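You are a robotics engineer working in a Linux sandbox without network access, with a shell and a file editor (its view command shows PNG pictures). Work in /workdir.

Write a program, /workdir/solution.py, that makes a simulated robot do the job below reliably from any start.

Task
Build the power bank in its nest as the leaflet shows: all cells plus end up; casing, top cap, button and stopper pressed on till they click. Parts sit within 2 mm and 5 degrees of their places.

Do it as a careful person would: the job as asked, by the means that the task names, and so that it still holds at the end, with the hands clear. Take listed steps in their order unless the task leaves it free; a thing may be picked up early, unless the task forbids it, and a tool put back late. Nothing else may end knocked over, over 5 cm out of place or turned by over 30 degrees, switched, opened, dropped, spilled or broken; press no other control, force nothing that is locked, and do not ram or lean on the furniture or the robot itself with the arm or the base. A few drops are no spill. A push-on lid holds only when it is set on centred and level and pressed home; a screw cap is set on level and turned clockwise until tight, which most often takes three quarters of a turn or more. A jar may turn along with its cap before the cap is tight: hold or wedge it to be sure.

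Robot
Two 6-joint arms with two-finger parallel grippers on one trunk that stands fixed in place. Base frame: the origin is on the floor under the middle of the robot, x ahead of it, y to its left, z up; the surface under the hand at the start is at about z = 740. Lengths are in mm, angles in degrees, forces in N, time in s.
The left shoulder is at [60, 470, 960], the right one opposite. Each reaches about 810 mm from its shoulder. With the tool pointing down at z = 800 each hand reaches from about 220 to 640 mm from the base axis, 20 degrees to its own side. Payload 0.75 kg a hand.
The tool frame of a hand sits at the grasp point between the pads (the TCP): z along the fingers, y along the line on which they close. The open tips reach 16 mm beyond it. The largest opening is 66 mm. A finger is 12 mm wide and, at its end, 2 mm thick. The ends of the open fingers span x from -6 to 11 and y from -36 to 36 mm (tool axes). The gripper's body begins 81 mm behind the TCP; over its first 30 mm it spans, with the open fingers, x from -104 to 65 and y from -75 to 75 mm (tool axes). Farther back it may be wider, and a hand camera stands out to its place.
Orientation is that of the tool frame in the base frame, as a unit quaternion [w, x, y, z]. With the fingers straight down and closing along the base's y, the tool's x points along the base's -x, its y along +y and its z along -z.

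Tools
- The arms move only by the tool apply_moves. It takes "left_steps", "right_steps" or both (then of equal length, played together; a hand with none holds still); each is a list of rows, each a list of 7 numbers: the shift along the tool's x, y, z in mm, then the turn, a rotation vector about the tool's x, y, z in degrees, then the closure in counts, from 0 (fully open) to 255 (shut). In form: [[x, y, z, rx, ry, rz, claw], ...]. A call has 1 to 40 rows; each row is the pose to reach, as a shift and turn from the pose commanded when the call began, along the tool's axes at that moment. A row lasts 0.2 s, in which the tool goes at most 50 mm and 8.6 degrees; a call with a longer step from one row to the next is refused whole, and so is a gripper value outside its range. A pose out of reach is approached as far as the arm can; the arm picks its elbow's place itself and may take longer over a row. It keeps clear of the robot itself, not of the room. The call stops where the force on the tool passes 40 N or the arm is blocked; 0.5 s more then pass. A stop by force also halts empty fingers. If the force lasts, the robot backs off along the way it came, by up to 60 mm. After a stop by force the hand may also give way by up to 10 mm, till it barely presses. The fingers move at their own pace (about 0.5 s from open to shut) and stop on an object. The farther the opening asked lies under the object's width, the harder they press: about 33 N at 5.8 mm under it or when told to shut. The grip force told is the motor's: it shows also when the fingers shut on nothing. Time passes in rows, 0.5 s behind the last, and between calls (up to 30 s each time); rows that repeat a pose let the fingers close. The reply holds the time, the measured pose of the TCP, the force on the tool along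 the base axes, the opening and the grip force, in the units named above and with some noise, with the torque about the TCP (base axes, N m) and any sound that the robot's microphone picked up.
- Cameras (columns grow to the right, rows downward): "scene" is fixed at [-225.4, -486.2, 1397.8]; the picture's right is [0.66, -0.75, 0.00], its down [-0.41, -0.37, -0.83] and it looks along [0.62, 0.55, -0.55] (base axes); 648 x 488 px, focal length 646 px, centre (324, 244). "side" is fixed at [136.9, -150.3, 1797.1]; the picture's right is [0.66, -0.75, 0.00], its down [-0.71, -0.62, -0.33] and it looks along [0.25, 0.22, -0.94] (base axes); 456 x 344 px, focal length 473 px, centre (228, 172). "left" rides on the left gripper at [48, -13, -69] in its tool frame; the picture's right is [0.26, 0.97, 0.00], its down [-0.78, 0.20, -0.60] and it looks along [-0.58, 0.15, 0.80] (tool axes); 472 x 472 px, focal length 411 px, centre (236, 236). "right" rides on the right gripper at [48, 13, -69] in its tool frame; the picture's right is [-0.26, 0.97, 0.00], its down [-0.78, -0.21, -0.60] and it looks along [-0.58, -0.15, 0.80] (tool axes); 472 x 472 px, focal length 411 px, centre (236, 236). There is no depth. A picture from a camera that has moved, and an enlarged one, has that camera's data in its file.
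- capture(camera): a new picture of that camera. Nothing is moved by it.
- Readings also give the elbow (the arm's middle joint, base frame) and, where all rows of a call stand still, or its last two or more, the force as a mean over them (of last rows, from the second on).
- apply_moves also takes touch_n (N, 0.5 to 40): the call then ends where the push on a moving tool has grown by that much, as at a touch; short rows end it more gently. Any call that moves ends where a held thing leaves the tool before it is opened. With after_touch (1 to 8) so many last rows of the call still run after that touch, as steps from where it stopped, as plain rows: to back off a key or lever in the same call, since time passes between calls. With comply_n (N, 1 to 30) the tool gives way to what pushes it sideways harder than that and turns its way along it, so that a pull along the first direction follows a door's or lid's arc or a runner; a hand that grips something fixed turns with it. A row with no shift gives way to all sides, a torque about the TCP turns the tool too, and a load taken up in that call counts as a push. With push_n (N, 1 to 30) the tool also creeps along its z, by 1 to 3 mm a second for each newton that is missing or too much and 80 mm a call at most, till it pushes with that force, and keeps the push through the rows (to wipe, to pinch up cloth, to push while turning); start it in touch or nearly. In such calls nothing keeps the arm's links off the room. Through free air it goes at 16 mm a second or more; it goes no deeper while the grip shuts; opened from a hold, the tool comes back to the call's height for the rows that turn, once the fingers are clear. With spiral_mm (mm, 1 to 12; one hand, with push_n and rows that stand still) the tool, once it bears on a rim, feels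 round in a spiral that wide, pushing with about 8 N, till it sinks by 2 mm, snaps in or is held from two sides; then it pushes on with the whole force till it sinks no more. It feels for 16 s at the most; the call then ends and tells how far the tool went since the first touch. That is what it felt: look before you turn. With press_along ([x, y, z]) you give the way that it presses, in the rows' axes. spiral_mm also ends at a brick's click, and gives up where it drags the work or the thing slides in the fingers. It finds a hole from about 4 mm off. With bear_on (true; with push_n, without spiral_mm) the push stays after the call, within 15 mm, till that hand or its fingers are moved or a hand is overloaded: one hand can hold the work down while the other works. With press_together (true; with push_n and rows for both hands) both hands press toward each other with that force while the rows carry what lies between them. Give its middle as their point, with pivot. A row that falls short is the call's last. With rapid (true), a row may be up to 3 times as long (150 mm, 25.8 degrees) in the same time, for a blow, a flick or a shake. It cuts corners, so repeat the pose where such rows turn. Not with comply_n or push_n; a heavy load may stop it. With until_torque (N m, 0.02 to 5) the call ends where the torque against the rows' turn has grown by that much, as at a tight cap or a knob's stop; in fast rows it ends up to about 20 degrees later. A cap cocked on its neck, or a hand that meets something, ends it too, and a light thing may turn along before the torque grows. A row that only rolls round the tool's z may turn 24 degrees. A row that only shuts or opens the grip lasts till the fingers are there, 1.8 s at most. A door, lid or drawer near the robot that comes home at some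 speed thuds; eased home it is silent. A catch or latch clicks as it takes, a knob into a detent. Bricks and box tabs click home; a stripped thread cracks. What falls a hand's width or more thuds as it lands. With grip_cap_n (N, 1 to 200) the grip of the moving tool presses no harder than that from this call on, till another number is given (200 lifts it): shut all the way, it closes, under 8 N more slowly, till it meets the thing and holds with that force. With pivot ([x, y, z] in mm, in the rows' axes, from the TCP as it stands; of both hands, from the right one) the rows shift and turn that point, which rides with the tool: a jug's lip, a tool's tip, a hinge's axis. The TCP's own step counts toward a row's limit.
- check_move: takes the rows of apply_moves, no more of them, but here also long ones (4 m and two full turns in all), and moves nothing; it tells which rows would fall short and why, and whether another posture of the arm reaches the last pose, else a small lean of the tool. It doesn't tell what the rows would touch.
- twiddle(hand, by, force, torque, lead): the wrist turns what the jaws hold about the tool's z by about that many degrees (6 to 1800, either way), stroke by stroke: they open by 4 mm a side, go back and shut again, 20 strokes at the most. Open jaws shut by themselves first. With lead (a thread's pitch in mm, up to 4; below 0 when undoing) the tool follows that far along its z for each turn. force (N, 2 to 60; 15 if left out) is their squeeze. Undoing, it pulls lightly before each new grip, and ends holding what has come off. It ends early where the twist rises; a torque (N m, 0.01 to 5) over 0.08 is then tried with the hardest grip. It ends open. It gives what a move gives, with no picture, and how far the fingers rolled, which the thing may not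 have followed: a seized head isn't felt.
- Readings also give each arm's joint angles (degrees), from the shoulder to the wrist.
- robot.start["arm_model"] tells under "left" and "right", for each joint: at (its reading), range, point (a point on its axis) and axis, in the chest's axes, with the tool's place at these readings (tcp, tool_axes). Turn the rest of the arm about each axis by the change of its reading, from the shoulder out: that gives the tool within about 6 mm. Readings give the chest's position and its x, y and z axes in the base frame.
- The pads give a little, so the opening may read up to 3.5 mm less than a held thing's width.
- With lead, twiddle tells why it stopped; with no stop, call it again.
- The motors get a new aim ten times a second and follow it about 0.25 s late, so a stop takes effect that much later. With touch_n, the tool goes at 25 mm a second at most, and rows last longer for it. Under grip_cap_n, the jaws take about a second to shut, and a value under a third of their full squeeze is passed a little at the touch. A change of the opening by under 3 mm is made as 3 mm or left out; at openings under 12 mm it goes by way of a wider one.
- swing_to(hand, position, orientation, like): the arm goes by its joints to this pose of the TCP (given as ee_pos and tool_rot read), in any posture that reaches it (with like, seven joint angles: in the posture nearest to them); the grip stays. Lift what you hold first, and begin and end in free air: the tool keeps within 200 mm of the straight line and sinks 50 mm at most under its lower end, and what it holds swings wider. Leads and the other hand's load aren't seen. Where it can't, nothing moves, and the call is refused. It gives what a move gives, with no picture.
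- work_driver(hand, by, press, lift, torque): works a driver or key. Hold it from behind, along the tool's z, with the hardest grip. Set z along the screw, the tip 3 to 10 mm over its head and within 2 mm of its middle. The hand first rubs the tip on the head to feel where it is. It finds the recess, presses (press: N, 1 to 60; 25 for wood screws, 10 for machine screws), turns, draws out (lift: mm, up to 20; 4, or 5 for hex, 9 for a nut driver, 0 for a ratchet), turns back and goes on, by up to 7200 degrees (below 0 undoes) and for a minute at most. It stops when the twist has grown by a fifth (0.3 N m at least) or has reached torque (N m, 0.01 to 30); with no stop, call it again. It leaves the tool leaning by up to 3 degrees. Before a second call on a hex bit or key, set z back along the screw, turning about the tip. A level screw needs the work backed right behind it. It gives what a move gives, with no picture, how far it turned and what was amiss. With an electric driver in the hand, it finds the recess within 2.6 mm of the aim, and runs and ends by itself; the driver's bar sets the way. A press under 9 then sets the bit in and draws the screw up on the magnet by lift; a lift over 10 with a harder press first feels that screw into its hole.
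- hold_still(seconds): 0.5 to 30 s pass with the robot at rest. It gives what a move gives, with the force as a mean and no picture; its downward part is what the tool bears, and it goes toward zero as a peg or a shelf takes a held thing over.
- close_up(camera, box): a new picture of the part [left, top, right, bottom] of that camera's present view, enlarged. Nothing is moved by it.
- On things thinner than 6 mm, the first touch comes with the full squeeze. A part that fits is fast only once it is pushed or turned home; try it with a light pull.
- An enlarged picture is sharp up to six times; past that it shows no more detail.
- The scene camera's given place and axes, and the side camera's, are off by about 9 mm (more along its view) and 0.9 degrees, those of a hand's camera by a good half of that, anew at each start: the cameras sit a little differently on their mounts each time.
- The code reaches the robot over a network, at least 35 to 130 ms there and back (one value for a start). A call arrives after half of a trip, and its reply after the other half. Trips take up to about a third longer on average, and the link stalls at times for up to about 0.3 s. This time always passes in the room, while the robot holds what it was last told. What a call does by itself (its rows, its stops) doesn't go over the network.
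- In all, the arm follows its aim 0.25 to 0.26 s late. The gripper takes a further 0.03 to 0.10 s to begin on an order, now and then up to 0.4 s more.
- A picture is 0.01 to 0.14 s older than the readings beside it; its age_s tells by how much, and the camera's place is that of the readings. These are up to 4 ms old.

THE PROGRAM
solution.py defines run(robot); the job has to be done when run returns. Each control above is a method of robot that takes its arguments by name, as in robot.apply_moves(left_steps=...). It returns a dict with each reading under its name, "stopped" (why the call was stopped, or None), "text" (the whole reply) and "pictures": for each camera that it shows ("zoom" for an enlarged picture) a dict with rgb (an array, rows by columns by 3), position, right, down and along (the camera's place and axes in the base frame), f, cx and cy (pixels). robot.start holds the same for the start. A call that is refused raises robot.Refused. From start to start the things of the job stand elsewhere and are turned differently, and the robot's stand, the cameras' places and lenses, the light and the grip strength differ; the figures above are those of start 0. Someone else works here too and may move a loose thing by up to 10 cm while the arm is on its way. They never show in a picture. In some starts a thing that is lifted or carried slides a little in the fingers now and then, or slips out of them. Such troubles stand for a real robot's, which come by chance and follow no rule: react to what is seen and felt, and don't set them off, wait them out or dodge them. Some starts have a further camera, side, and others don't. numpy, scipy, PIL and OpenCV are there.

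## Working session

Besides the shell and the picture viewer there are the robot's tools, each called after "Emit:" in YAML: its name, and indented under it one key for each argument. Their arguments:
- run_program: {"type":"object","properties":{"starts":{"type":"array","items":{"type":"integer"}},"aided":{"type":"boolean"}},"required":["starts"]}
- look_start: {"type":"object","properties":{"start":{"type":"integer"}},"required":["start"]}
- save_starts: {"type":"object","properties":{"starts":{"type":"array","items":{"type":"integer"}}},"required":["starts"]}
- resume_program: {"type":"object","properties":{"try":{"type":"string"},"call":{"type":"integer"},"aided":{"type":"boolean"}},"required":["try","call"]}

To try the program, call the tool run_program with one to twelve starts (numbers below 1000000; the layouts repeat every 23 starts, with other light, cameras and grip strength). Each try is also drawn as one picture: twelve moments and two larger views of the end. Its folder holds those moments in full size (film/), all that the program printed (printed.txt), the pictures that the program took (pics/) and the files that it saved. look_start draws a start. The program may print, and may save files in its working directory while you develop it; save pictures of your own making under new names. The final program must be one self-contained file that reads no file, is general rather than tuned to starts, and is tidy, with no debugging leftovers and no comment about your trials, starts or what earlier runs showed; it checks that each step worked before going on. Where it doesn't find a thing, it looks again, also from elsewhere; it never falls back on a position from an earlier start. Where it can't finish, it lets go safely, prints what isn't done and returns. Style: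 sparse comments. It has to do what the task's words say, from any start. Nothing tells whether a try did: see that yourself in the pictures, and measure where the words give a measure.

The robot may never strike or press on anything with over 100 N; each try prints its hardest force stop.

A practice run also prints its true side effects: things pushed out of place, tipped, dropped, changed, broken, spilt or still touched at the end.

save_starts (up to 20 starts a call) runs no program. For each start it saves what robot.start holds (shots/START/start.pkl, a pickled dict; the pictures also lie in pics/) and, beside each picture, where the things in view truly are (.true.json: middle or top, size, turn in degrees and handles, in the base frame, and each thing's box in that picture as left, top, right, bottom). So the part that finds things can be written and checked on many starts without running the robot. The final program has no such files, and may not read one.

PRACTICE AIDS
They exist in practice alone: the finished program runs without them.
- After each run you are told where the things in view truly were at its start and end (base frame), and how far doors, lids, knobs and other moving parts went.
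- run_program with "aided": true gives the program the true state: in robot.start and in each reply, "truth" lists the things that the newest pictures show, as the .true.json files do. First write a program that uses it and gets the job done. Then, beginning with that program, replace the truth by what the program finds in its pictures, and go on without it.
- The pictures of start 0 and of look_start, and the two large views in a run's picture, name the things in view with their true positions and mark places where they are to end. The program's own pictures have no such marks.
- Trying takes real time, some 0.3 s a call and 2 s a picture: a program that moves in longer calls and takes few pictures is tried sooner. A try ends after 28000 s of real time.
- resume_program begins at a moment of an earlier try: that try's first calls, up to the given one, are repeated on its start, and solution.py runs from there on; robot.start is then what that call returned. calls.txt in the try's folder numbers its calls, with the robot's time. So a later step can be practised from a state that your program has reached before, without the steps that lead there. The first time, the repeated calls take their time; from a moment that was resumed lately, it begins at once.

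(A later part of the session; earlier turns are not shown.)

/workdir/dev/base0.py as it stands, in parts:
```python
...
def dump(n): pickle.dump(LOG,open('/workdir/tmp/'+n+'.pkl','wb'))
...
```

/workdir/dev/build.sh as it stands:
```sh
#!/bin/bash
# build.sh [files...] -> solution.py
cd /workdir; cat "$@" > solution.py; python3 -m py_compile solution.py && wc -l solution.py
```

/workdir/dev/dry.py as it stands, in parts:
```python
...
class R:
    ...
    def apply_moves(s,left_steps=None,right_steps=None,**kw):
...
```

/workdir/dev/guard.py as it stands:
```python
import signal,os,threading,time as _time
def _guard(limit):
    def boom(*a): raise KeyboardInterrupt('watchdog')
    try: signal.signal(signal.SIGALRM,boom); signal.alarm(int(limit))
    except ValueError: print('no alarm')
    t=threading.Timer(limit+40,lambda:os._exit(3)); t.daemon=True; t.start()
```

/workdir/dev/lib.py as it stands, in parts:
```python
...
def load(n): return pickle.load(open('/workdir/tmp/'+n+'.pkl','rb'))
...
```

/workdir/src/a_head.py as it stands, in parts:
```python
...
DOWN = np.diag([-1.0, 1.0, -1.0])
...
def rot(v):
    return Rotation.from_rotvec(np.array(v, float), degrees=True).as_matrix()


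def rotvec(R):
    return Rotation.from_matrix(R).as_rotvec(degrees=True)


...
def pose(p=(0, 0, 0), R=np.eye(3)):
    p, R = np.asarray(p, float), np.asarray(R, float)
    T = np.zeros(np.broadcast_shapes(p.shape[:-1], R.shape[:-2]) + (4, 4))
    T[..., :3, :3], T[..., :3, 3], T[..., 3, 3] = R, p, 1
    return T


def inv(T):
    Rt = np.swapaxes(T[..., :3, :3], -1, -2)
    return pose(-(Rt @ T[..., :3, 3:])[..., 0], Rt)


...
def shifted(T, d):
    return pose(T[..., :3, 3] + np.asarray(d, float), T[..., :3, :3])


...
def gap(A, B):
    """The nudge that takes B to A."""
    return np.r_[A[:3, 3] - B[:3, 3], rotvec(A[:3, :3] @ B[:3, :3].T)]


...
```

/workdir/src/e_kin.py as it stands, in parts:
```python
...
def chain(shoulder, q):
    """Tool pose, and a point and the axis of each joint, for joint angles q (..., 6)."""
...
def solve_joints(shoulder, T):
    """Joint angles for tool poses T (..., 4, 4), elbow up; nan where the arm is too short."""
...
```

View /workdir/tmp/m1.png

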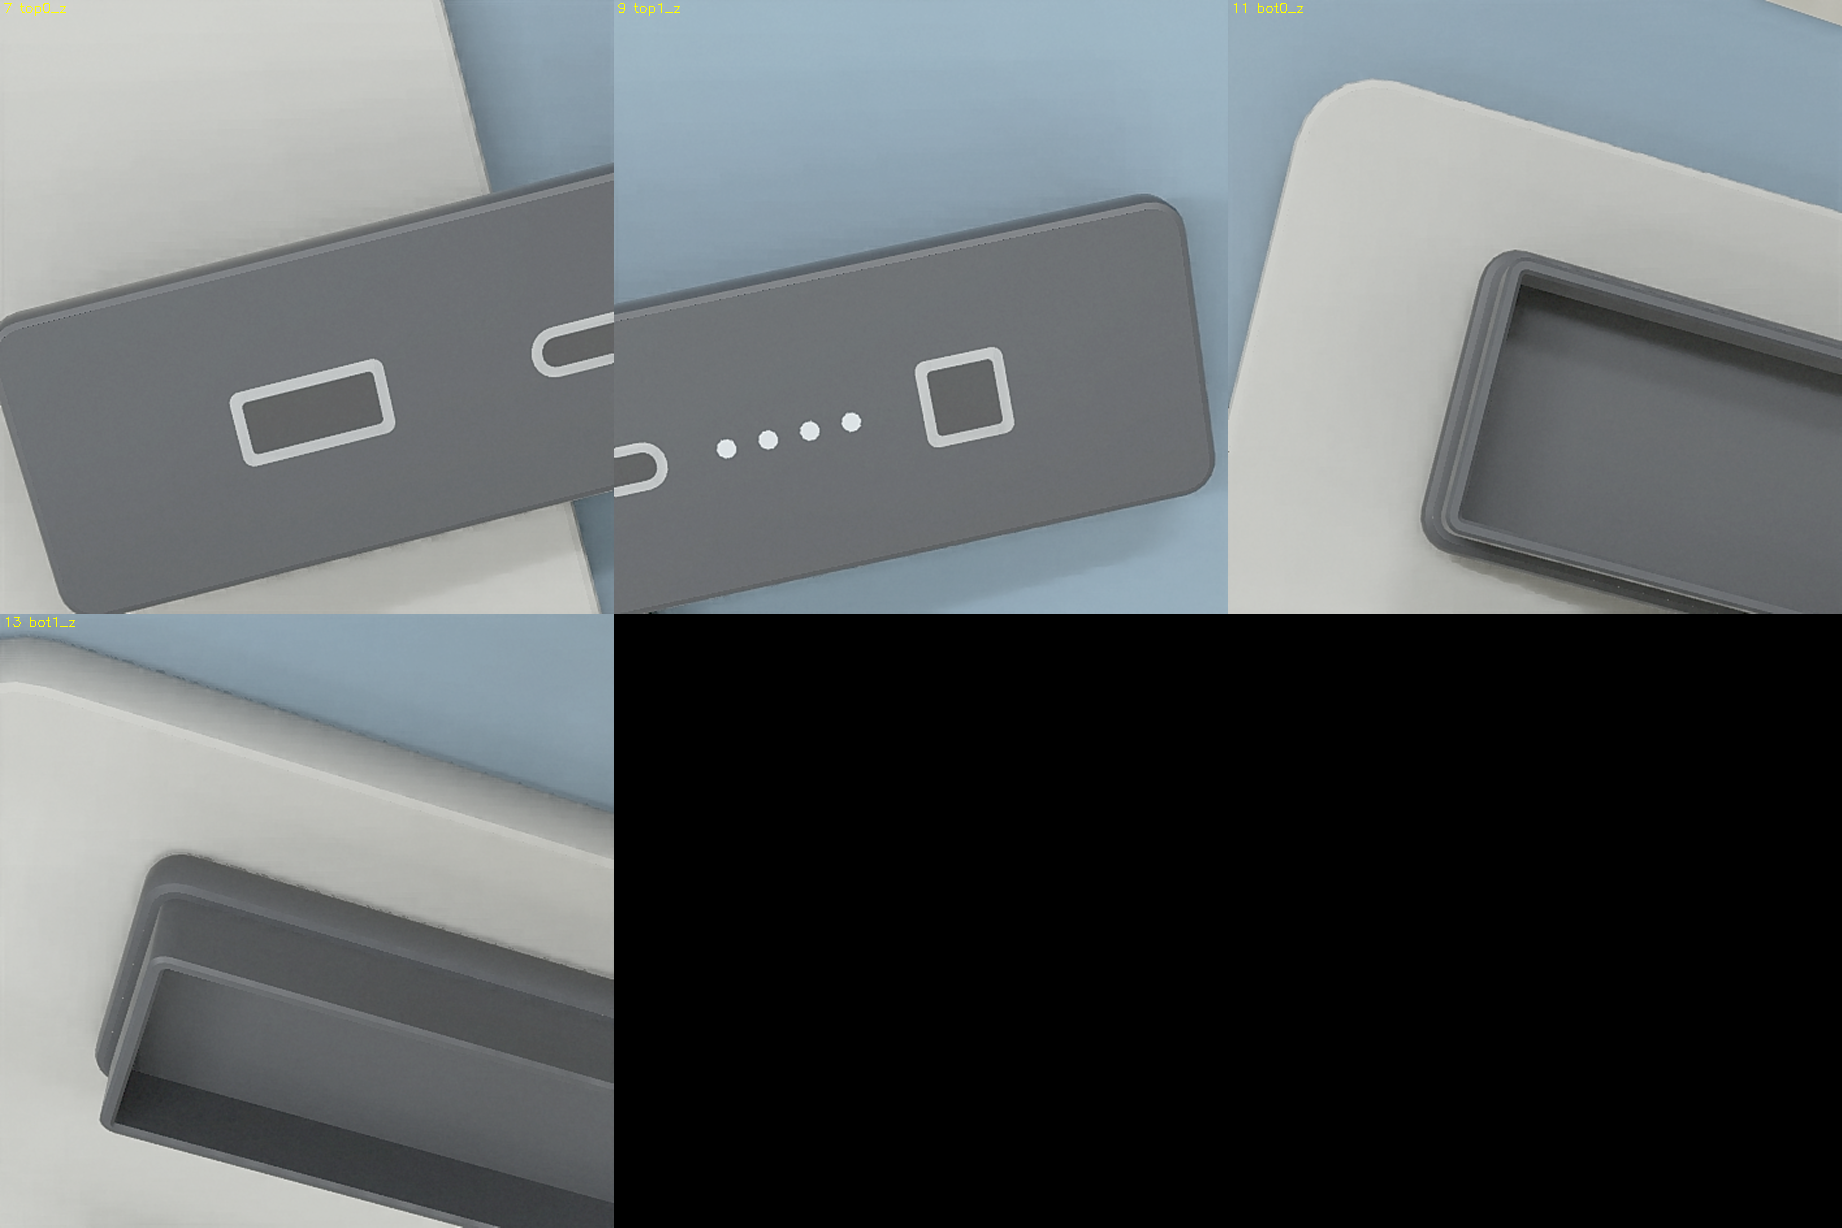

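```bash
cd /workdir; cat > dev/x8.py <<'E'
import pickle,time
def run(robot):
    _guard(700)
    r=robot.start; L=[]; H=('left','right'); SH={'left':np.array([60,470,960.]),'right':np.array([60,-470,960.])}
    def meas(h):
        q=list(r[h+'_tool_rot']); return pose(r[h+'_ee_pos'],Rotation.from_quat(q[1:]+q[:1]).as_matrix())
    def joints(h):
        j=np.array(r[h+'_joint angles'])[[0,1,3,4,5,6]]*([-1,1,1,-1,1,-1] if h=='left' else 1)
        T,p,ax=chain(SH[h],j); J=np.r_[np.cross(ax,T[:3,3]-p).T*np.pi/180,ax.T]; W=1/np.array([.08]*3+[.05]*3)**2
        return j+np.linalg.solve(J.T@(W[:,None]*J)+np.eye(6)/.04**2,J.T@(W*gap(meas(h),T)))
    C={h:meas(h) for h in H}; aim={h:joints(h) for h in H}
    def send(A,tag):
        nonlocal r
        q={h:joints(h) for h in H}; kw={}; t0=r['time']
        for h in H:
            Ts=chain(SH[h],A[h])[0]; D=inv(C[h])@Ts; kw[h+'_steps']=np.c_[D[:,:3,3],rotvec(D[:,:3,:3]),np.full(len(D),255)].tolist(); C[h]=Ts[-1]; aim[h]=A[h][-1]
        r=robot.apply_moves(**kw)
        L.append(dict(tag=tag,A=A,q=q,q2={h:joints(h) for h in H},dt=r['time']-t0,r={k:v for k,v in r.items() if k not in('pictures','truth','text')}))
    q0={'left':solve_joints(SH['left'],pose((430,170,880),rot((0,0,-90))@DOWN)),'right':solve_joints(SH['right'],pose((480,-130,880),rot((25,0,0))@rot((0,0,90))@DOWN))}
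    send({h:np.linspace(aim[h],q0[h],17)[1:] for h in H},'big'); es={h:[] for h in H}
    for k in range(8):
        d=(1,-1)[k%2]*np.array([1,2.5,1.5,1.5,1.5,1.5])
        send({h:np.linspace(aim[h],q0[h]+d,6)[[1,2,3,4,5,5,5]] for h in H},'cal%+d'%np.sign(d[0]))
        for h in H: es[h].append(aim[h]-joints(h))
    mid={h:np.mean(es[h],0) for h in H}; b={h:np.maximum((np.mean(es[h][::2],0)-np.mean(es[h][1::2],0))/2,[.12,.8,.3,.15,.15,.12]) for h in H}; print(mid,b)
    for f in [0,.5,-.5,.8,-.8,1.1,-1.1,1.4,-1.4]*2:
        for i in range(2 if abs(f)<1 else 1): send({h:np.tile(joints(h)+mid[h]+f*b[h],(12,1)) for h in H},'creep%+.1f'%f)
    for f in [1.2,-1.2,1.6,-1.6,2,-2,2.5,-2.5]*3:
        g=np.array([1,.7,1,1,1,1])*f
        send({h:joints(h)+mid[h]+np.array([1,0,0])[:,None]*g*b[h] for h in H},'pulse%+.1f'%f)
    pickle.dump(L,open('log.pkl','wb'))
E
dev/build.sh src/a_head.py src/e_kin.py dev/guard.py dev/x8.py; timeout 100 python3 dev/dry.py; cat > dev/t11.py <<'E'
exec(open('/workdir/dev/lib.py').read())
f=lambda v,n=2:' '.join(('%5.'+str(n)+'f')%x for x in v)
for d in sys.argv[1:]:
    L=pickle.load(open(d+'/log.pkl','rb')); print(open(d+'/printed.txt').read())
    for h in('left','right'):
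        G={}
        for e in L[1:]: G.setdefault(e['tag'],[]).append((e['A'][h][-1]-e['q2'][h] if 'cal' in e['tag'] else e['A'][h][0]-e['q'][h],e['q2'][h]-e['q'][h]))
        print(h,L[0]['q2'][h])
        for k,v in G.items(): v=np.array(v); print('%-9s'%k,'e',f(v[:,0].mean(0)),'| dq',f(v[:,1].mean(0)),'| sd',f(v[:,0 if 'cal' in k else 1].std(0)))
E
```

```text
175 solution.py
{'left': array([ 7.10542736e-15,  2.66453526e-15,  3.73034936e-14,  8.32667268e-16,
       -2.30926389e-14,  2.48689958e-14]), 'right': array([ 2.93098879e-14,  1.33226763e-14, -2.48689958e-14, -1.77635684e-14,
       -1.77635684e-15,  5.68434189e-14])} {'left': array([0.12, 0.8 , 0.3 , 0.15, 0.15, 0.12]), 'right': array([0.12, 0.8 , 0.3 , 0.15, 0.15, 0.12])}
dry ok: calls 61 sim s 126 pictures 0
```

Emit:
run_program:
  starts: [3]
  aided: true

```text
start 3: the program ran to its end; ended at 131 s after 61 calls; force stops 0; side effects: none; picture: runs/013_start3/film.png
truly, at the start (base frame, mm): bottom cap middle [336.0, 118.0, 745.0], turned 103.0 degrees; green contact plate middle [393.0, 302.0, 754.0], turned -89.0 degrees; black cell holder middle [470.0, 335.0, 752.0], turned 95.0 degrees; round cell middle [332.0, 24.0, 772.0], turned -109.0 degrees; round cell middle [566.0, -83.0, 778.0], turned -88.0 degrees; round cell middle [647.0, -192.0, 772.0], turned -102.0 degrees; round cell middle [562.0, -264.0, 772.0], turned -143.0 degrees; round cell middle [497.0, -283.0, 772.0], turned -74.0 degrees; orange cell holder middle [415.0, 54.0, 748.0], turned -72.0 degrees; red contact plate middle [503.0, -125.0, 754.0], turned -88.0 degrees; control board middle [447.0, -128.0, 758.0], turned -88.0 degrees; outer casing middle [323.0, 277.0, 760.0], turned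 105.0 degrees; top cap middle [387.0, -30.0, 751.0], turned -180.0 degrees; power button middle [448.0, -216.0, 752.0], turned -30.0 degrees; dust stopper middle [313.0, -289.0, 746.0], turned 78.0 degrees; cell mat middle [445.0, -128.0, 750.0], turned -88.0 degrees
truly, at the end (base frame, mm): bottom cap middle [336.0, 118.0, 745.0], turned 103.0 degrees; green contact plate middle [393.0, 302.0, 754.0], turned -89.0 degrees; black cell holder middle [470.0, 335.0, 752.0], turned 95.0 degrees; round cell middle [332.0, 24.0, 772.0], turned -109.0 degrees; round cell middle [566.0, -83.0, 778.0], turned -88.0 degrees; round cell middle [647.0, -192.0, 772.0], turned -102.0 degrees; round cell middle [562.0, -264.0, 772.0], turned -143.0 degrees; round cell middle [497.0, -283.0, 772.0], turned -74.0 degrees; orange cell holder middle [415.0, 54.0, 748.0], turned -72.0 degrees; red contact plate middle [503.0, -125.0, 754.0], turned -88.0 degrees; control board middle [447.0, -128.0, 758.0], turned -88.0 degrees; outer casing middle [323.0, 277.0, 760.0], turned 105.0 degrees; top cap middle [387.0, -30.0, 751.0], turned -180.0 degrees; dust stopper middle [313.0, -289.0, 746.0], turned 78.0 degrees; cell mat middle [445.0, -128.0, 750.0], turned -88.0 degrees; narrow parts mat middle [454.0, 303.0, 746.0], turned -89.0 degrees
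{'left': array([-0.06589758, -0.39311282,  0.01230688,  0.32195183, -0.17293441,
       -0.25023063]), 'right': array([ 0.04208178, -0.71541336,  0.11276763, -0.12767885, -0.31129972,
        0.00179614])} {'left': array([0.17813242, 1.18637041, 0.31281004, 0.15      , 0.29360688,
       0.12687537]), 'right': array([0.12      , 1.26684968, 0.3       , 0.16315192, 0.15      ,
       0.23497946])}
```

```bash
cd /workdir; python3 dev/t11.py runs/013*
```

```text
{'left': array([-0.06589758, -0.39311282,  0.01230688,  0.32195183, -0.17293441,
       -0.25023063]), 'right': array([ 0.04208178, -0.71541336,  0.11276763, -0.12767885, -0.31129972,
        0.00179614])} {'left': array([0.17813242, 1.18637041, 0.31281004, 0.15      , 0.29360688,
       0.12687537]), 'right': array([0.12      , 1.26684968, 0.3       , 0.16315192, 0.15      ,
       0.23497946])}

left [-39.2   28.5   82.38  -0.31  68.48  50.9 ]
cal+1     e  0.11  0.79  0.33  0.42  0.12 -0.12 | dq  1.49  2.57  2.21  2.45  1.98  2.47 | sd  0.10  0.03  0.12  0.08  0.22  0.13
cal-1     e -0.24 -1.58 -0.30  0.22 -0.47 -0.38 | dq -1.64 -2.63 -2.37 -2.80 -2.41 -2.75 | sd  0.02  0.07  0.13  0.04  0.08  0.17
creep+0.0 e -0.07 -0.39  0.01  0.32 -0.17 -0.25 | dq -0.00 -0.01 -0.04  0.07  0.03 -0.01 | sd  0.02  0.01  0.05  0.09  0.07  0.04
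creep+0.5 e  0.02  0.20  0.17  0.40 -0.03 -0.19 | dq  0.02  0.01  0.15  0.01 -0.08 -0.01 | sd  0.02  0.02  0.07  0.03  0.04  0.03
creep-0.5 e -0.15 -0.99 -0.14  0.25 -0.32 -0.31 | dq -0.01 -0.06 -0.03 -0.05 -0.14  0.01 | sd  0.02  0.02  0.07  0.03  0.09  0.02
creep+0.8 e  0.08  0.56  0.26  0.44  0.06 -0.15 | dq  0.03  0.02  0.22  0.02 -0.07  0.06 | sd  0.01  0.02  0.06  0.01  0.05  0.05
creep-0.8 e -0.21 -1.34 -0.24  0.20 -0.41 -0.35 | dq -0.08 -0.07 -0.13 -0.01 -0.09 -0.10 | sd  0.06  0.02  0.13  0.01  0.16  0.07
creep+1.1 e  0.13  0.91  0.36  0.49  0.15 -0.11 | dq  0.05  0.22  0.04  0.02  0.12  0.03 | sd  0.06  0.00  0.01  0.09  0.08  0.05
creep-1.1 e -0.26 -1.70 -0.33  0.16 -0.50 -0.39 | dq -0.11 -0.23 -0.15 -0.07 -0.06 -0.10 | sd  0.04  0.03  0.01  0.05  0.04  0.08
creep+1.4 e  0.18  1.27  0.45  0.53  0.24 -0.07 | dq  0.12  0.33  0.55  0.28  0.04  0.09 | sd  0.05  0.24  0.25  0.05  0.04  0.00
creep-1.4 e -0.32 -2.05 -0.43  0.11 -0.58 -0.43 | dq -0.02 -0.67 -0.13 -0.32 -0.23 -0.01 | sd  0.07  0.20  0.14  0.01  0.06  0.01
pulse+1.2 e  0.15  0.60  0.39  0.50  0.18 -0.10 | dq -0.00 -0.00  0.03  0.05  0.25 -0.01 | sd  0.03  0.01  0.06  0.11  0.07  0.02
pulse-1.2 e -0.28 -1.39 -0.36  0.14 -0.53 -0.40 | dq -0.07 -0.02 -0.00  0.07 -0.05 -0.11 | sd  0.05  0.01  0.01  0.12  0.04  0.13
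pulse+1.6 e  0.22  0.94  0.51  0.56  0.30 -0.05 | dq  0.01 -0.01  0.11  0.16  0.22 -0.05 | sd  0.12  0.01  0.10  0.12  0.07  0.15
pulse-1.6 e -0.35 -1.72 -0.49  0.08 -0.64 -0.45 | dq -0.08 -0.03 -0.02  0.03 -0.09 -0.07 | sd  0.05  0.02  0.02  0.08  0.04  0.04
pulse+2.0 e  0.29  1.27  0.64  0.62  0.41  0.00 | dq  0.07 -0.01  0.20  0.08  0.11  0.09 | sd  0.06  0.02  0.15  0.08  0.12  0.04
pulse-2.0 e -0.42 -2.05 -0.61  0.02 -0.76 -0.50 | dq -0.05 -0.10 -0.02 -0.04 -0.13 -0.03 | sd  0.09  0.06  0.02  0.04  0.01  0.11
pulse+2.5 e  0.38  1.68  0.79  0.70  0.56  0.07 | dq  0.08  0.10  0.06  0.10  0.52  0.06 | sd  0.07  0.03  0.06  0.05  0.03  0.03
pulse-2.5 e -0.51 -2.47 -0.77 -0.05 -0.91 -0.57 | dq -0.09 -0.24 -0.22 -0.08 -0.04 -0.02 | sd  0.08  0.11  0.19  0.06  0.06  0.04
right [ 31.41  32.88  78.83  25.62  57.   -70.78]
cal+1     e  0.14  0.55  0.39  0.04 -0.16  0.24 | dq  1.56  2.42  2.36  2.44  2.19  2.12 | sd  0.03  0.16  0.22  0.06  0.25  0.09
cal-1     e -0.05 -1.98 -0.16 -0.29 -0.46 -0.23 | dq -1.81 -2.47 -2.45 -2.67 -2.71 -2.53 | sd  0.03  0.14  0.26  0.16  0.27  0.13
creep+0.0 e  0.04 -0.72  0.11 -0.13 -0.31  0.00 | dq -0.01 -0.03  0.21  0.12 -0.17 -0.18 | sd  0.01  0.01  0.14  0.10  0.10  0.10
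creep+0.5 e  0.10 -0.08  0.26 -0.05 -0.24  0.12 | dq -0.00  0.02  0.10  0.11 -0.06 -0.07 | sd  0.01  0.03  0.05  0.08  0.04  0.04
creep-0.5 e -0.02 -1.35 -0.04 -0.21 -0.39 -0.12 | dq -0.03 -0.07 -0.02  0.09 -0.11 -0.23 | sd  0.01  0.01  0.04  0.06  0.18  0.16
creep+0.8 e  0.14  0.30  0.35  0.00 -0.19  0.19 | dq  0.01  0.06  0.10  0.16  0.02 -0.04 | sd  0.01  0.01  0.07  0.08  0.04  0.05
creep-0.8 e -0.05 -1.73 -0.13 -0.26 -0.43 -0.19 | dq -0.03 -0.09 -0.11  0.04 -0.16 -0.25 | sd  0.02  0.01  0.08  0.07  0.12  0.12
creep+1.1 e  0.17  0.68  0.44  0.05 -0.15  0.26 | dq  0.03  0.22  0.15  0.32  0.06 -0.14 | sd  0.01  0.11  0.10  0.02  0.06  0.05
creep-1.1 e -0.09 -2.11 -0.22 -0.31 -0.48 -0.26 | dq -0.01 -0.33 -0.30  0.05 -0.04 -0.27 | sd  0.02  0.18  0.29  0.03  0.15  0.06
creep+1.4 e  0.21  1.06  0.53  0.10 -0.10  0.33 | dq  0.12  0.35  0.66  0.40 -0.07 -0.15 | sd  0.01  0.13  0.19  0.02  0.03  0.04
creep-1.4 e -0.13 -2.49 -0.31 -0.36 -0.52 -0.33 | dq -0.08 -0.89  0.14  0.06 -0.57 -0.52 | sd  0.02  0.04  0.15  0.06  0.15  0.06
pulse+1.2 e  0.19  0.35  0.47  0.07 -0.13  0.28 | dq -0.01 -0.01  0.06  0.20  0.07 -0.26 | sd  0.03  0.01  0.06  0.03  0.17  0.05
pulse-1.2 e -0.10 -1.78 -0.25 -0.32 -0.49 -0.28 | dq  0.01 -0.01 -0.15 -0.13 -0.07 -0.03 | sd  0.04  0.01  0.01  0.13  0.03  0.14
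pulse+1.6 e  0.23  0.70  0.59  0.13 -0.07  0.38 | dq  0.07 -0.02  0.01  0.13  0.08 -0.01 | sd  0.03  0.01  0.05  0.05  0.03  0.09
pulse-1.6 e -0.15 -2.13 -0.37 -0.39 -0.55 -0.37 | dq  0.00 -0.00 -0.20 -0.19 -0.02  0.03 | sd  0.03  0.01  0.13  0.05  0.06  0.02
pulse+2.0 e  0.28  1.06  0.71  0.20 -0.01  0.47 | dq  0.05  0.00  0.01 -0.11  0.26  0.12 | sd  0.05  0.05  0.08  0.19  0.21  0.22
pulse-2.0 e -0.20 -2.49 -0.49 -0.45 -0.61 -0.47 | dq -0.08 -0.02 -0.16 -0.01  0.09 -0.25 | sd  0.05  0.04  0.09  0.16  0.17  0.20
pulse+2.5 e  0.34  1.50  0.86  0.28  0.06  0.59 | dq  0.01  0.10  0.36  0.11 -0.03  0.14 | sd  0.01  0.14  0.29  0.16  0.17  0.12
pulse-2.5 e -0.26 -2.93 -0.64 -0.54 -0.69 -0.59 | dq -0.05 -0.36  0.04 -0.06 -0.20 -0.18 | sd  0.05  0.10  0.20  0.11  0.04  0.07
```

```bash
cd /workdir; python3 - <<'E'
exec(open('/workdir/dev/lib.py').read())
L=pickle.load(open('runs/013_start3/log.pkl','rb'))
f=lambda v,n=2:' '.join(('%5.'+str(n)+'f')%x for x in v)
h='right'; pa=L[0]['A'][h][-1]
for e in L[:46]:
    a=e['A'][h][-1]; j=np.array(e['r'][h+'_joint angles'])[[0,1,3,4,5,6]]
    print('%-9s'%e['tag'],'daim',f(a-pa),'| dq',f(e['q2'][h]-e['q'][h]),'| e',f(a-e['q2'][h]),'| j-q',f((j-e['q2'][h])[3:],1)); pa=a
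E
```

```text
big       daim  0.00  0.00  0.00  0.00  0.00  0.00 | dq -19.57 20.93  3.40 25.64 -36.29 -121.67 | e -0.09  0.57  0.55  0.09 -0.66 -0.28 | j-q  -0.0  -0.0  -0.0
cal+1     daim  1.00  2.50  1.50  1.50  1.50  1.50 | dq  0.79  2.32  1.87  1.50  0.71  1.08 | e  0.12  0.75  0.18  0.09  0.13  0.14 | j-q  -0.0  -0.0   0.0
cal-1     daim -2.00 -5.00 -3.00 -3.00 -3.00 -3.00 | dq -1.81 -2.10 -2.84 -2.55 -2.29 -2.56 | e -0.07 -2.15  0.02 -0.36 -0.58 -0.30 | j-q  -0.1  -0.0  -0.0
cal+1     daim  2.00  5.00  3.00  3.00  3.00  3.00 | dq  1.80  2.30  2.63  2.65  2.55  2.37 | e  0.14  0.56  0.39 -0.01 -0.14  0.33 | j-q  -0.0   0.0  -0.0
cal-1     daim -2.00 -5.00 -3.00 -3.00 -3.00 -3.00 | dq -1.86 -2.47 -2.41 -2.75 -2.80 -2.58 | e -0.00 -1.98 -0.20 -0.26 -0.34 -0.09 | j-q  -0.1   0.0  -0.0
cal+1     daim  2.00  5.00  3.00  3.00  3.00  3.00 | dq  1.90  2.42  2.57  2.65  2.75  2.60 | e  0.10  0.60  0.24  0.09 -0.09  0.32 | j-q  -0.0  -0.0  -0.0
cal-1     daim -2.00 -5.00 -3.00 -3.00 -3.00 -3.00 | dq -1.85 -2.35 -2.86 -2.85 -2.28 -2.28 | e -0.05 -2.05  0.10 -0.05 -0.81 -0.41 | j-q  -0.1   0.0  -0.1
cal+1     daim  2.00  5.00  3.00  3.00  3.00  3.00 | dq  1.77  2.65  2.35  2.98  2.74  2.44 | e  0.18  0.30  0.74 -0.03 -0.56  0.15 | j-q  -0.0   0.0   0.0
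cal-1     daim -2.00 -5.00 -3.00 -3.00 -3.00 -3.00 | dq -1.73 -2.94 -1.69 -2.54 -3.46 -2.71 | e -0.09 -1.75 -0.57 -0.49 -0.10 -0.14 | j-q   0.0  -0.0   0.0
creep+0.0 daim  0.13  1.04  0.68  0.37 -0.21  0.14 | dq -0.03 -0.04  0.18  0.21 -0.24 -0.27 | e  0.07 -0.68 -0.07 -0.34 -0.07  0.27 | j-q  -0.0  -0.0  -0.0
creep+0.0 daim -0.03 -0.04  0.18  0.21 -0.24 -0.27 | dq  0.00 -0.04  0.06  0.00 -0.02 -0.00 | e  0.04 -0.68  0.05 -0.13 -0.30  0.01 | j-q  -0.0   0.0  -0.0
creep+0.5 daim  0.06  0.60  0.21  0.09  0.06  0.11 | dq -0.01  0.06  0.04  0.18 -0.08 -0.11 | e  0.11 -0.14  0.22 -0.22 -0.16  0.23 | j-q   0.0  -0.0   0.0
creep+0.5 daim -0.01  0.06  0.04  0.18 -0.08 -0.11 | dq  0.01 -0.01  0.08  0.00 -0.03 -0.01 | e  0.09 -0.08  0.18 -0.05 -0.21  0.13 | j-q   0.0   0.0   0.0
creep-0.5 daim -0.11 -1.27 -0.22 -0.16 -0.18 -0.24 | dq -0.03 -0.06 -0.01  0.09  0.13 -0.19 | e  0.01 -1.28 -0.03 -0.30 -0.52  0.07 | j-q   0.0  -0.0  -0.0
creep-0.5 daim -0.03 -0.06 -0.01  0.09  0.13 -0.19 | dq -0.03 -0.08  0.00  0.11 -0.28 -0.33 | e  0.01 -1.27 -0.04 -0.32 -0.11  0.22 | j-q   0.0  -0.0   0.0
creep+0.8 daim  0.12  1.56  0.39  0.32 -0.08 -0.03 | dq  0.00  0.06  0.22  0.21  0.09 -0.05 | e  0.13  0.23  0.14 -0.21 -0.28  0.24 | j-q  -0.0  -0.0  -0.0
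creep+0.8 daim  0.00  0.06  0.22  0.21  0.09 -0.05 | dq -0.00  0.06  0.08  0.22 -0.01  0.01 | e  0.14  0.24  0.27 -0.22 -0.18  0.18 | j-q  -0.0  -0.0  -0.0
creep-0.8 daim -0.19 -1.97 -0.40 -0.04 -0.25 -0.37 | dq -0.00 -0.10 -0.01  0.10 -0.31 -0.32 | e -0.05 -1.63 -0.12 -0.36 -0.12  0.13 | j-q  -0.0  -0.0  -0.0
creep-0.8 daim -0.00 -0.10 -0.01  0.10 -0.31 -0.32 | dq -0.05 -0.09 -0.14 -0.01 -0.23 -0.30 | e -0.00 -1.64  0.01 -0.25 -0.20  0.12 | j-q  -0.0   0.0  -0.0
creep+1.1 daim  0.18  2.32  0.43  0.30  0.05  0.14 | dq  0.04  0.33  0.05  0.29  0.12 -0.09 | e  0.13  0.35  0.39 -0.24 -0.26  0.35 | j-q  -0.0   0.0  -0.0
creep-1.1 daim -0.22 -2.46 -0.61 -0.07 -0.21 -0.61 | dq -0.04 -0.15 -0.59  0.02  0.11 -0.21 | e -0.05 -1.96  0.37 -0.33 -0.59 -0.05 | j-q  -0.0  -0.0  -0.0
creep+1.4 daim  0.26  3.02  0.16  0.43  0.49  0.38 | dq  0.13  0.48  0.47  0.38 -0.04 -0.19 | e  0.08  0.58  0.06 -0.28 -0.06  0.52 | j-q  -0.0   0.0  -0.0
creep-1.4 daim -0.21 -3.06 -0.37 -0.08 -0.46 -0.85 | dq -0.09 -0.93  0.29  0.11 -0.72 -0.58 | e -0.03 -1.56 -0.60 -0.47  0.20  0.25 | j-q  -0.0   0.1  -0.0
creep+0.0 daim  0.07  0.84  0.71  0.34 -0.51 -0.25 | dq -0.01 -0.02  0.43  0.23 -0.26 -0.22 | e  0.05 -0.69 -0.32 -0.36 -0.05  0.22 | j-q  -0.1   0.0  -0.0
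creep+0.0 daim -0.01 -0.02  0.43  0.23 -0.26 -0.22 | dq  0.01 -0.05  0.18  0.05 -0.18 -0.22 | e  0.04 -0.67 -0.07 -0.18 -0.13  0.22 | j-q  -0.0   0.0  -0.0
creep+0.5 daim  0.07  0.59  0.33  0.13 -0.11 -0.10 | dq -0.01  0.01  0.18  0.20 -0.12 -0.10 | e  0.11 -0.09  0.08 -0.25 -0.11  0.22 | j-q  -0.0   0.0  -0.0
creep+0.5 daim -0.01  0.01  0.18  0.20 -0.12 -0.10 | dq -0.01  0.01  0.08  0.05 -0.02 -0.08 | e  0.11 -0.09  0.18 -0.10 -0.22  0.20 | j-q  -0.1   0.0  -0.0
creep-0.5 daim -0.13 -1.26 -0.22 -0.11 -0.17 -0.31 | dq -0.05 -0.06  0.02  0.16 -0.29 -0.41 | e  0.03 -1.29 -0.06 -0.37 -0.10  0.30 | j-q  -0.0   0.0  -0.0
creep-0.5 daim -0.05 -0.06  0.02  0.16 -0.29 -0.41 | dq -0.03 -0.09 -0.08 -0.01  0.01  0.00 | e  0.01 -1.26  0.05 -0.19 -0.40 -0.12 | j-q  -0.0   0.0  -0.0
creep+0.8 daim  0.12  1.56  0.31  0.20  0.21  0.31 | dq  0.00  0.06  0.02  0.18  0.01 -0.11 | e  0.14  0.24  0.33 -0.18 -0.21  0.30 | j-q   0.0   0.0  -0.0
creep+0.8 daim  0.00  0.06  0.02  0.18  0.01 -0.11 | dq  0.02  0.03  0.08  0.03 -0.00 -0.00 | e  0.12  0.26  0.27 -0.02 -0.19  0.19 | j-q  -0.0   0.0  -0.0
creep-0.8 daim -0.17 -1.99 -0.40 -0.23 -0.24 -0.38 | dq -0.03 -0.08 -0.05  0.11 -0.11 -0.35 | e -0.03 -1.65 -0.08 -0.37 -0.32  0.16 | j-q  -0.0   0.0  -0.1
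creep-0.8 daim -0.03 -0.08 -0.05  0.11 -0.11 -0.35 | dq -0.03 -0.08 -0.22 -0.04 -0.00 -0.04 | e -0.03 -1.65  0.10 -0.22 -0.43 -0.15 | j-q   0.0   0.0  -0.0
creep+1.1 daim  0.20  2.33  0.35  0.27  0.28  0.41 | dq  0.01  0.12  0.26  0.34 -0.00 -0.18 | e  0.16  0.56  0.19 -0.29 -0.15  0.44 | j-q  -0.0   0.0  -0.0
creep-1.1 daim -0.25 -2.67 -0.40 -0.02 -0.33 -0.70 | dq  0.01 -0.51 -0.00  0.07 -0.19 -0.33 | e -0.10 -1.60 -0.21 -0.38 -0.29  0.08 | j-q  -0.0   0.0  -0.0
creep+1.4 daim  0.31  2.66  0.75  0.48  0.19  0.26 | dq  0.11  0.21  0.85  0.41 -0.10 -0.10 | e  0.10  0.84 -0.31 -0.31 -0.00  0.43 | j-q  -0.0   0.0   0.0
creep-1.4 daim -0.22 -3.33  0.01 -0.04 -0.52 -0.76 | dq -0.06 -0.86 -0.01 -0.00 -0.42 -0.46 | e -0.07 -1.63 -0.30 -0.35 -0.11  0.13 | j-q  -0.0   0.0  -0.0
pulse+1.2 daim  0.11  0.92  0.41  0.23 -0.21 -0.13 | dq -0.02  0.00  0.09  0.22  0.03 -0.24 | e  0.07 -0.72  0.02 -0.35 -0.34  0.24 | j-q  -0.0  -0.0  -0.0
pulse-1.2 daim -0.02  0.00  0.09  0.22  0.03 -0.24 | dq  0.05 -0.03 -0.14 -0.30 -0.06  0.14 | e -0.01 -0.69  0.25  0.17 -0.25 -0.14 | j-q  -0.0   0.1  -0.0
pulse+1.6 daim  0.05 -0.03 -0.14 -0.30 -0.06  0.14 | dq  0.11 -0.03  0.06  0.19  0.06 -0.12 | e -0.06 -0.69  0.05 -0.32 -0.37  0.12 | j-q  -0.0  -0.0  -0.0
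pulse-1.6 daim  0.11 -0.03  0.06  0.19  0.06 -0.12 | dq  0.04 -0.02 -0.06 -0.23 -0.10  0.06 | e  0.01 -0.70  0.17  0.10 -0.21 -0.06 | j-q  -0.0  -0.0   0.0
pulse+2.0 daim  0.04 -0.02 -0.06 -0.23 -0.10  0.06 | dq  0.13  0.07 -0.09 -0.33  0.51  0.42 | e -0.09 -0.78  0.20  0.20 -0.82 -0.42 | j-q   0.0  -0.0   0.0
pulse-2.0 daim  0.13  0.07 -0.09 -0.33  0.51  0.42 | dq -0.13 -0.07 -0.25  0.08  0.28 -0.25 | e  0.18 -0.65  0.36 -0.21 -0.59  0.25 | j-q  -0.1  -0.0  -0.0
pulse+2.5 daim -0.13 -0.07 -0.25  0.08  0.28 -0.25 | dq  0.02  0.30 -0.01  0.14  0.13  0.26 | e  0.02 -1.02  0.13 -0.27 -0.44 -0.26 | j-q  -0.0  -0.0  -0.0
pulse-2.5 daim  0.02  0.30 -0.01  0.14  0.13  0.26 | dq -0.06 -0.23 -0.19  0.09 -0.15 -0.09 | e  0.10 -0.49  0.30 -0.22 -0.17  0.10 | j-q   0.0   0.0  -0.0
pulse+1.2 daim -0.06 -0.23 -0.19  0.09 -0.15 -0.09 | dq -0.04 -0.00 -0.02  0.22  0.30 -0.21 | e  0.08 -0.71  0.14 -0.35 -0.61  0.21 | j-q  -0.0   0.0   0.0
```

```bash
cd /workdir; python3 - <<'E'
s=open('dev/x8.py').read()
s=s[:s.index("    for k in range(8):")]+'''
    for k in range(8):
        d=(1,-1)[k%2]*np.array([1,2.5,1.5,1.5,1.5,1.5])*(1+.1*k)
        send({h:np.linspace(aim[h],q0[h]+d,4)[1:] for h in H},'move%+d'%np.sign(d[0]))
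        for w in (0,.15,.4,1.2):
            send({h:solve_joints(SH[h],np.array([shifted(C[h],(0,0,w*s)) for s in (1,-1,1,-1,0)])) for h in H},'wig%.2f'%w)
    for j in (5,4,3):
        for k in range(16):
            send({h:(aim[h]+np.eye(6)[j]*(.08 if k<10 else -.12))[None] for h in H},'j%d'%j)
    pickle.dump(L,open('log.pkl','wb'))
'''
open('dev/x9.py','w').write(s)
E
dev/build.sh src/a_head.py src/e_kin.py dev/guard.py dev/x9.py; timeout 100 python3 dev/dry.py; cat > dev/t12.py <<'E'
exec(open('/workdir/dev/lib.py').read())
L=pickle.load(open(sys.argv[1]+'/log.pkl','rb'))
f=lambda v,n=2:' '.join(('%5.'+str(n)+'f')%x for x in v)
for e in L: print('%-8s'%e['tag'],' | '.join(f(e['A'][h][-1]-e['q2'][h]) for h in('left','right')))
E
```

```text
174 solution.py
dry ok: calls 89 sim s 94 pictures 0
```

Emit:
run_program:
  starts: [3]
  aided: true

```text
start 3: the program ran to its end; ended at 101 s after 89 calls; force stops 0; side effects: none; picture: runs/014_start3/film.png
truly, at the start (base frame, mm): bottom cap middle [336.0, 118.0, 745.0], turned 103.0 degrees; green contact plate middle [393.0, 302.0, 754.0], turned -89.0 degrees; black cell holder middle [470.0, 335.0, 752.0], turned 95.0 degrees; round cell middle [332.0, 24.0, 772.0], turned -109.0 degrees; round cell middle [566.0, -83.0, 778.0], turned -88.0 degrees; round cell middle [647.0, -192.0, 772.0], turned -102.0 degrees; round cell middle [562.0, -264.0, 772.0], turned -143.0 degrees; round cell middle [497.0, -283.0, 772.0], turned -74.0 degrees; orange cell holder middle [415.0, 54.0, 748.0], turned -72.0 degrees; red contact plate middle [503.0, -125.0, 754.0], turned -88.0 degrees; control board middle [447.0, -128.0, 758.0], turned -88.0 degrees; outer casing middle [323.0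, 277.0, 760.0], turned 105.0 degrees; top cap middle [387.0, -30.0, 751.0], turned -180.0 degrees; power button middle [448.0, -216.0, 752.0], turned -30.0 degrees; dust stopper middle [313.0, -289.0, 746.0], turned 78.0 degrees; cell mat middle [445.0, -128.0, 750.0], turned -88.0 degrees
truly, at the end (base frame, mm): bottom cap middle [336.0, 118.0, 745.0], turned 103.0 degrees; green contact plate middle [393.0, 302.0, 754.0], turned -89.0 degrees; black cell holder middle [470.0, 335.0, 752.0], turned 95.0 degrees; round cell middle [332.0, 24.0, 772.0], turned -109.0 degrees; round cell middle [566.0, -83.0, 778.0], turned -88.0 degrees; round cell middle [647.0, -192.0, 772.0], turned -102.0 degrees; round cell middle [562.0, -264.0, 772.0], turned -143.0 degrees; round cell middle [497.0, -283.0, 772.0], turned -74.0 degrees; orange cell holder middle [415.0, 54.0, 748.0], turned -72.0 degrees; red contact plate middle [503.0, -125.0, 754.0], turned -88.0 degrees; control board middle [447.0, -128.0, 758.0], turned -88.0 degrees; outer casing middle [323.0, 277.0, 760.0], turned 105.0 degrees; top cap middle [387.0, -30.0, 751.0], turned -180.0 degrees; power button middle [448.0, -216.0, 752.0], turned -30.0 degrees; dust stopper middle [313.0, -289.0, 746.0], turned 78.0 degrees; cell mat middle [445.0, -128.0, 750.0], turned -88.0 degrees
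```

```bash
cd /workdir; python3 dev/t12.py runs/014*
```

```text
big       0.06  0.69  0.45  0.33 -0.41 -0.20 | -0.10  0.62  0.46  0.09 -0.54 -0.58
move+1    0.07  0.75  0.43  0.41  0.07 -0.23 |  0.16  0.66  0.27  0.20 -0.05  0.31
wig0.00   0.06  0.72  0.38  0.40  0.04 -0.23 |  0.14  0.59  0.19  0.07 -0.14  0.34
wig0.15   0.08  0.70  0.30  0.35  0.06 -0.22 |  0.14  0.55  0.19  0.09 -0.24  0.32
wig0.40   0.07  0.65  0.32  0.34 -0.04 -0.22 |  0.13  0.47  0.20  0.06 -0.34  0.32
wig1.20   0.08  0.60  0.21  0.33 -0.05 -0.21 |  0.12  0.45  0.20  0.07 -0.35  0.31
move-1   -0.30 -1.76 -0.24  0.15 -0.58 -0.47 | -0.15 -1.89 -0.17 -0.04 -0.62 -0.49
wig0.00  -0.25 -1.67 -0.06  0.16 -0.50 -0.39 | -0.12 -1.75 -0.15  0.02 -0.39 -0.45
wig0.15  -0.25 -1.64  0.00  0.16 -0.47 -0.39 | -0.12 -1.70 -0.10  0.03 -0.23 -0.32
wig0.40  -0.23 -1.56  0.05  0.17 -0.42 -0.38 | -0.12 -1.67 -0.07  0.07 -0.24 -0.30
wig1.20  -0.13 -1.55  0.10  0.17 -0.38 -0.29 | -0.10 -1.61 -0.07  0.04 -0.18 -0.31
move+1    0.20  0.40  1.21  0.64 -0.35 -0.13 |  0.21  0.07  0.78 -0.05 -0.37  0.11
wig0.00   0.17  0.35  1.16  0.51 -0.44 -0.13 |  0.19  0.05  0.75 -0.05 -0.36  0.11
wig0.15   0.15  0.33  0.81  0.50 -0.46 -0.10 |  0.15  0.05  0.55  0.00 -0.39  0.03
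wig0.40   0.13  0.29  0.57  0.51 -0.33 -0.11 |  0.13  0.05  0.39  0.00 -0.36  0.04
wig1.20   0.09  0.28  0.50  0.53 -0.27 -0.12 | -0.00  0.04  0.36  0.00 -0.35 -0.06
move-1   -0.22 -1.54 -0.51  0.05 -0.37 -0.51 |  0.00 -1.83 -0.38 -0.47 -0.19  0.29
wig0.00  -0.20 -1.47 -0.44  0.06 -0.39 -0.50 | -0.02 -1.73 -0.37 -0.18 -0.19  0.19
wig0.15  -0.14 -1.43 -0.35  0.08 -0.37 -0.45 | -0.03 -1.67 -0.06 -0.10 -0.23  0.17
wig0.40  -0.13 -1.39 -0.27  0.07 -0.24 -0.38 | -0.01 -1.64  0.05 -0.11 -0.29  0.16
wig1.20  -0.13 -1.32 -0.21  0.08 -0.29 -0.38 |  0.00 -1.60  0.13 -0.04 -0.40  0.09
move+1    0.11  1.14  0.02  0.53  0.34  0.09 |  0.02  0.66  0.34  0.28  0.21 -0.10
wig0.00   0.10  1.04 -0.04  0.41  0.17  0.08 |  0.01  0.55  0.12  0.08  0.12 -0.04
wig0.15   0.07  0.84 -0.07  0.43  0.04  0.06 | -0.01  0.51  0.12  0.09  0.06 -0.06
wig0.40   0.10  0.70 -0.08  0.43 -0.01  0.07 | -0.01  0.50  0.09  0.09 -0.06 -0.06
wig1.20   0.09  0.66 -0.06  0.42 -0.08  0.07 |  0.00  0.46  0.09  0.07 -0.09 -0.06
move-1   -0.38 -1.62 -0.48  0.35 -0.48 -0.59 |  0.03 -1.85 -0.39 -0.64 -0.46 -0.00
wig0.00  -0.32 -1.58 -0.39  0.29 -0.37 -0.37 |  0.03 -1.81 -0.31 -0.16 -0.43 -0.03
wig0.15  -0.20 -1.54 -0.30  0.28 -0.39 -0.30 |  0.03 -1.76  0.01 -0.09 -0.44 -0.04
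wig0.40  -0.18 -1.47 -0.25  0.27 -0.37 -0.29 |  0.01 -1.69  0.01 -0.07 -0.40 -0.04
wig1.20  -0.14 -1.43  0.04  0.26 -0.36 -0.27 |  0.02 -1.66  0.09 -0.05 -0.52 -0.12
move+1    0.06  1.08  0.16  0.63  0.43 -0.23 |  0.32  0.58  0.26 -0.09  0.21  0.73
wig0.00  -0.00  0.95  0.08  0.53  0.32 -0.20 |  0.28  0.35  0.27 -0.13 -0.07  0.62
wig0.15  -0.01  0.93  0.02  0.52  0.26 -0.20 |  0.19  0.32  0.28 -0.15 -0.16  0.52
wig0.40  -0.02  0.85 -0.01  0.55  0.27 -0.21 |  0.17  0.28  0.27 -0.16 -0.17  0.53
wig1.20  -0.02  0.74 -0.02  0.54  0.24 -0.21 |  0.15  0.26  0.26 -0.13 -0.18  0.42
move-1   -0.35 -1.56 -0.40  0.16 -0.73 -0.38 |  0.06 -1.73 -0.75 -0.57 -0.49 -0.01
wig0.00  -0.24 -1.54 -0.03  0.18 -0.68 -0.37 |  0.08 -1.62 -0.68 -0.38 -0.22  0.31
wig0.15  -0.15 -1.50  0.01  0.18 -0.42 -0.27 |  0.08 -1.56 -0.36 -0.27 -0.24  0.29
wig0.40  -0.09 -1.46  0.07  0.20 -0.38 -0.25 |  0.06 -1.53 -0.32 -0.26 -0.22  0.26
wig1.20  -0.09 -1.42  0.10  0.19 -0.36 -0.28 |  0.07 -1.49 -0.15 -0.23 -0.29  0.20
j5       -0.09 -1.37  0.05  0.19 -0.30 -0.20 |  0.05 -1.48 -0.07 -0.24 -0.30  0.28
j5       -0.09 -1.35  0.05  0.19 -0.31 -0.12 |  0.06 -1.46 -0.04 -0.24 -0.30  0.35
j5       -0.06 -1.33  0.07  0.18 -0.32 -0.03 |  0.07 -1.42 -0.06 -0.25 -0.27  0.44
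j5       -0.05 -1.32  0.08  0.18 -0.33  0.05 |  0.07 -1.39  0.18 -0.14 -0.45 -0.03
j5       -0.07 -1.27  0.06  0.29 -0.30 -0.29 |  0.07 -1.38  0.20 -0.16 -0.42  0.05
j5       -0.05 -1.28  0.08  0.26 -0.29 -0.20 |  0.06 -1.37  0.22 -0.15 -0.43  0.16
j5       -0.06 -1.27  0.10  0.25 -0.30 -0.12 |  0.05 -1.34  0.23 -0.16 -0.44  0.23
j5       -0.08 -1.24  0.09  0.30 -0.28 -0.02 |  0.05 -1.37  0.30 -0.13 -0.45  0.02
j5       -0.08 -1.21  0.09  0.30 -0.30  0.06 |  0.05 -1.35  0.30 -0.16 -0.42  0.08
j5       -0.09 -1.19  0.10  0.30 -0.30  0.14 |  0.03 -1.36  0.29 -0.14 -0.21  0.17
j5       -0.08 -1.17  0.11  0.27 -0.30  0.02 |  0.06 -1.33  0.14 -0.17 -0.18  0.07
j5       -0.05 -1.15  0.13  0.28 -0.31 -0.09 |  0.07 -1.32  0.13 -0.16 -0.18 -0.05
j5       -0.06 -1.14  0.15  0.27 -0.31 -0.21 |  0.08 -1.30  0.12 -0.16 -0.20 -0.17
j5       -0.06 -1.12  0.15  0.27 -0.32 -0.33 |  0.07 -1.29  0.09 -0.16 -0.14 -0.29
j5       -0.06 -1.11  0.15  0.27 -0.33 -0.45 |  0.06 -1.25  0.05 -0.38 -0.09  0.29
j5       -0.06 -1.10  0.17  0.15 -0.37 -0.18 |  0.03 -1.21  0.03 -0.39 -0.09  0.16
j4       -0.05 -1.08  0.18  0.13 -0.30 -0.12 |  0.03 -1.20  0.04 -0.39 -0.01  0.16
j4       -0.05 -1.07  0.19  0.14 -0.22 -0.11 |  0.02 -1.20  0.03 -0.39  0.06  0.16
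j4       -0.04 -1.06  0.18  0.14 -0.15 -0.11 |  0.05 -1.19  0.01 -0.44  0.13  0.18
j4       -0.04 -1.05  0.19  0.14 -0.07 -0.11 |  0.08 -1.15  0.01 -0.09 -0.03  0.13
j4       -0.03 -1.04  0.18  0.14 -0.00 -0.11 |  0.07 -1.13 -0.00 -0.14 -0.04  0.17
j4       -0.04 -1.02  0.15  0.14  0.09 -0.11 |  0.07 -1.11 -0.02 -0.14  0.05  0.16
j4       -0.05 -0.98  0.07  0.40  0.21 -0.21 |  0.05 -1.12 -0.29 -0.19  0.14  0.05
j4       -0.05 -0.97  0.05  0.40  0.28 -0.21 |  0.06 -1.11 -0.31 -0.21  0.21  0.12
j4       -0.08 -0.95  0.07  0.16 -0.17 -0.22 |  0.06 -1.07 -0.25 -0.22 -0.19  0.14
j4       -0.08 -0.93  0.07  0.16 -0.10 -0.22 |  0.06 -1.08 -0.19 -0.22 -0.14  0.13
j4       -0.08 -0.92  0.08  0.16 -0.22 -0.22 |  0.06 -1.05 -0.19 -0.20 -0.28  0.16
j4       -0.08 -0.91  0.08  0.16 -0.35 -0.22 |  0.05 -1.04 -0.19 -0.20 -0.36  0.14
j4       -0.05 -0.89  0.07  0.13 -0.42 -0.20 |  0.07 -1.01 -0.11 -0.27 -0.47  0.15
j4       -0.05 -0.87  0.03  0.15 -0.10 -0.18 |  0.07 -1.00 -0.06 -0.30 -0.44  0.32
j4       -0.05 -0.87  0.03  0.15 -0.22 -0.18 |  0.07 -0.99 -0.03 -0.30 -0.56  0.32
j4       -0.05 -0.85  0.04  0.15 -0.35 -0.18 |  0.07 -0.98 -0.03 -0.30 -0.39  0.34
j3       -0.06 -0.84  0.05  0.27 -0.33 -0.18 |  0.07 -0.98 -0.02 -0.20 -0.38  0.27
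j3       -0.04 -0.80  0.03  0.32 -0.32 -0.18 |  0.08 -0.96 -0.03 -0.14 -0.36  0.25
j3       -0.04 -0.79  0.04  0.34 -0.32 -0.16 |  0.08 -0.96 -0.02 -0.06 -0.36  0.25
j3       -0.03 -0.78  0.04  0.40 -0.33 -0.22 |  0.08 -0.96 -0.02  0.02 -0.36  0.25
j3       -0.03 -0.76  0.03  0.48 -0.31 -0.22 |  0.08 -0.92 -0.06  0.09 -0.34  0.25
j3       -0.03 -0.74  0.04  0.56 -0.32 -0.22 |  0.07 -0.93 -0.04  0.17 -0.30  0.25
j3       -0.04 -0.74  0.10  0.63 -0.31 -0.22 |  0.08 -0.91 -0.05 -0.21 -0.32  0.27
j3       -0.03 -0.72  0.11  0.68 -0.32 -0.22 |  0.08 -0.90 -0.06 -0.16 -0.31  0.21
j3       -0.07 -0.73  0.11  0.38 -0.02 -0.18 |  0.08 -0.90 -0.06 -0.08 -0.32  0.21
j3       -0.05 -0.74  0.10  0.41 -0.02 -0.16 |  0.08 -0.88 -0.06  0.02 -0.30  0.18
j3       -0.05 -0.73  0.09  0.29 -0.03 -0.17 |  0.08 -0.87 -0.06 -0.10 -0.31  0.18
j3       -0.04 -0.71  0.08  0.15 -0.04 -0.10 |  0.09 -0.85 -0.05 -0.22 -0.32  0.18
j3       -0.05 -0.66  0.03  0.33  0.03 -0.17 |  0.10 -0.84 -0.05 -0.34 -0.32  0.18
j3       -0.04 -0.66  0.02  0.21  0.03 -0.17 |  0.10 -0.86 -0.04 -0.17 -0.32  0.16
j3       -0.05 -0.65  0.01  0.09  0.02 -0.17 |  0.11 -0.84 -0.05 -0.28 -0.31  0.16
j3       -0.05 -0.64  0.01 -0.03  0.02 -0.17 |  0.11 -0.83 -0.04 -0.40 -0.31  0.16
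```

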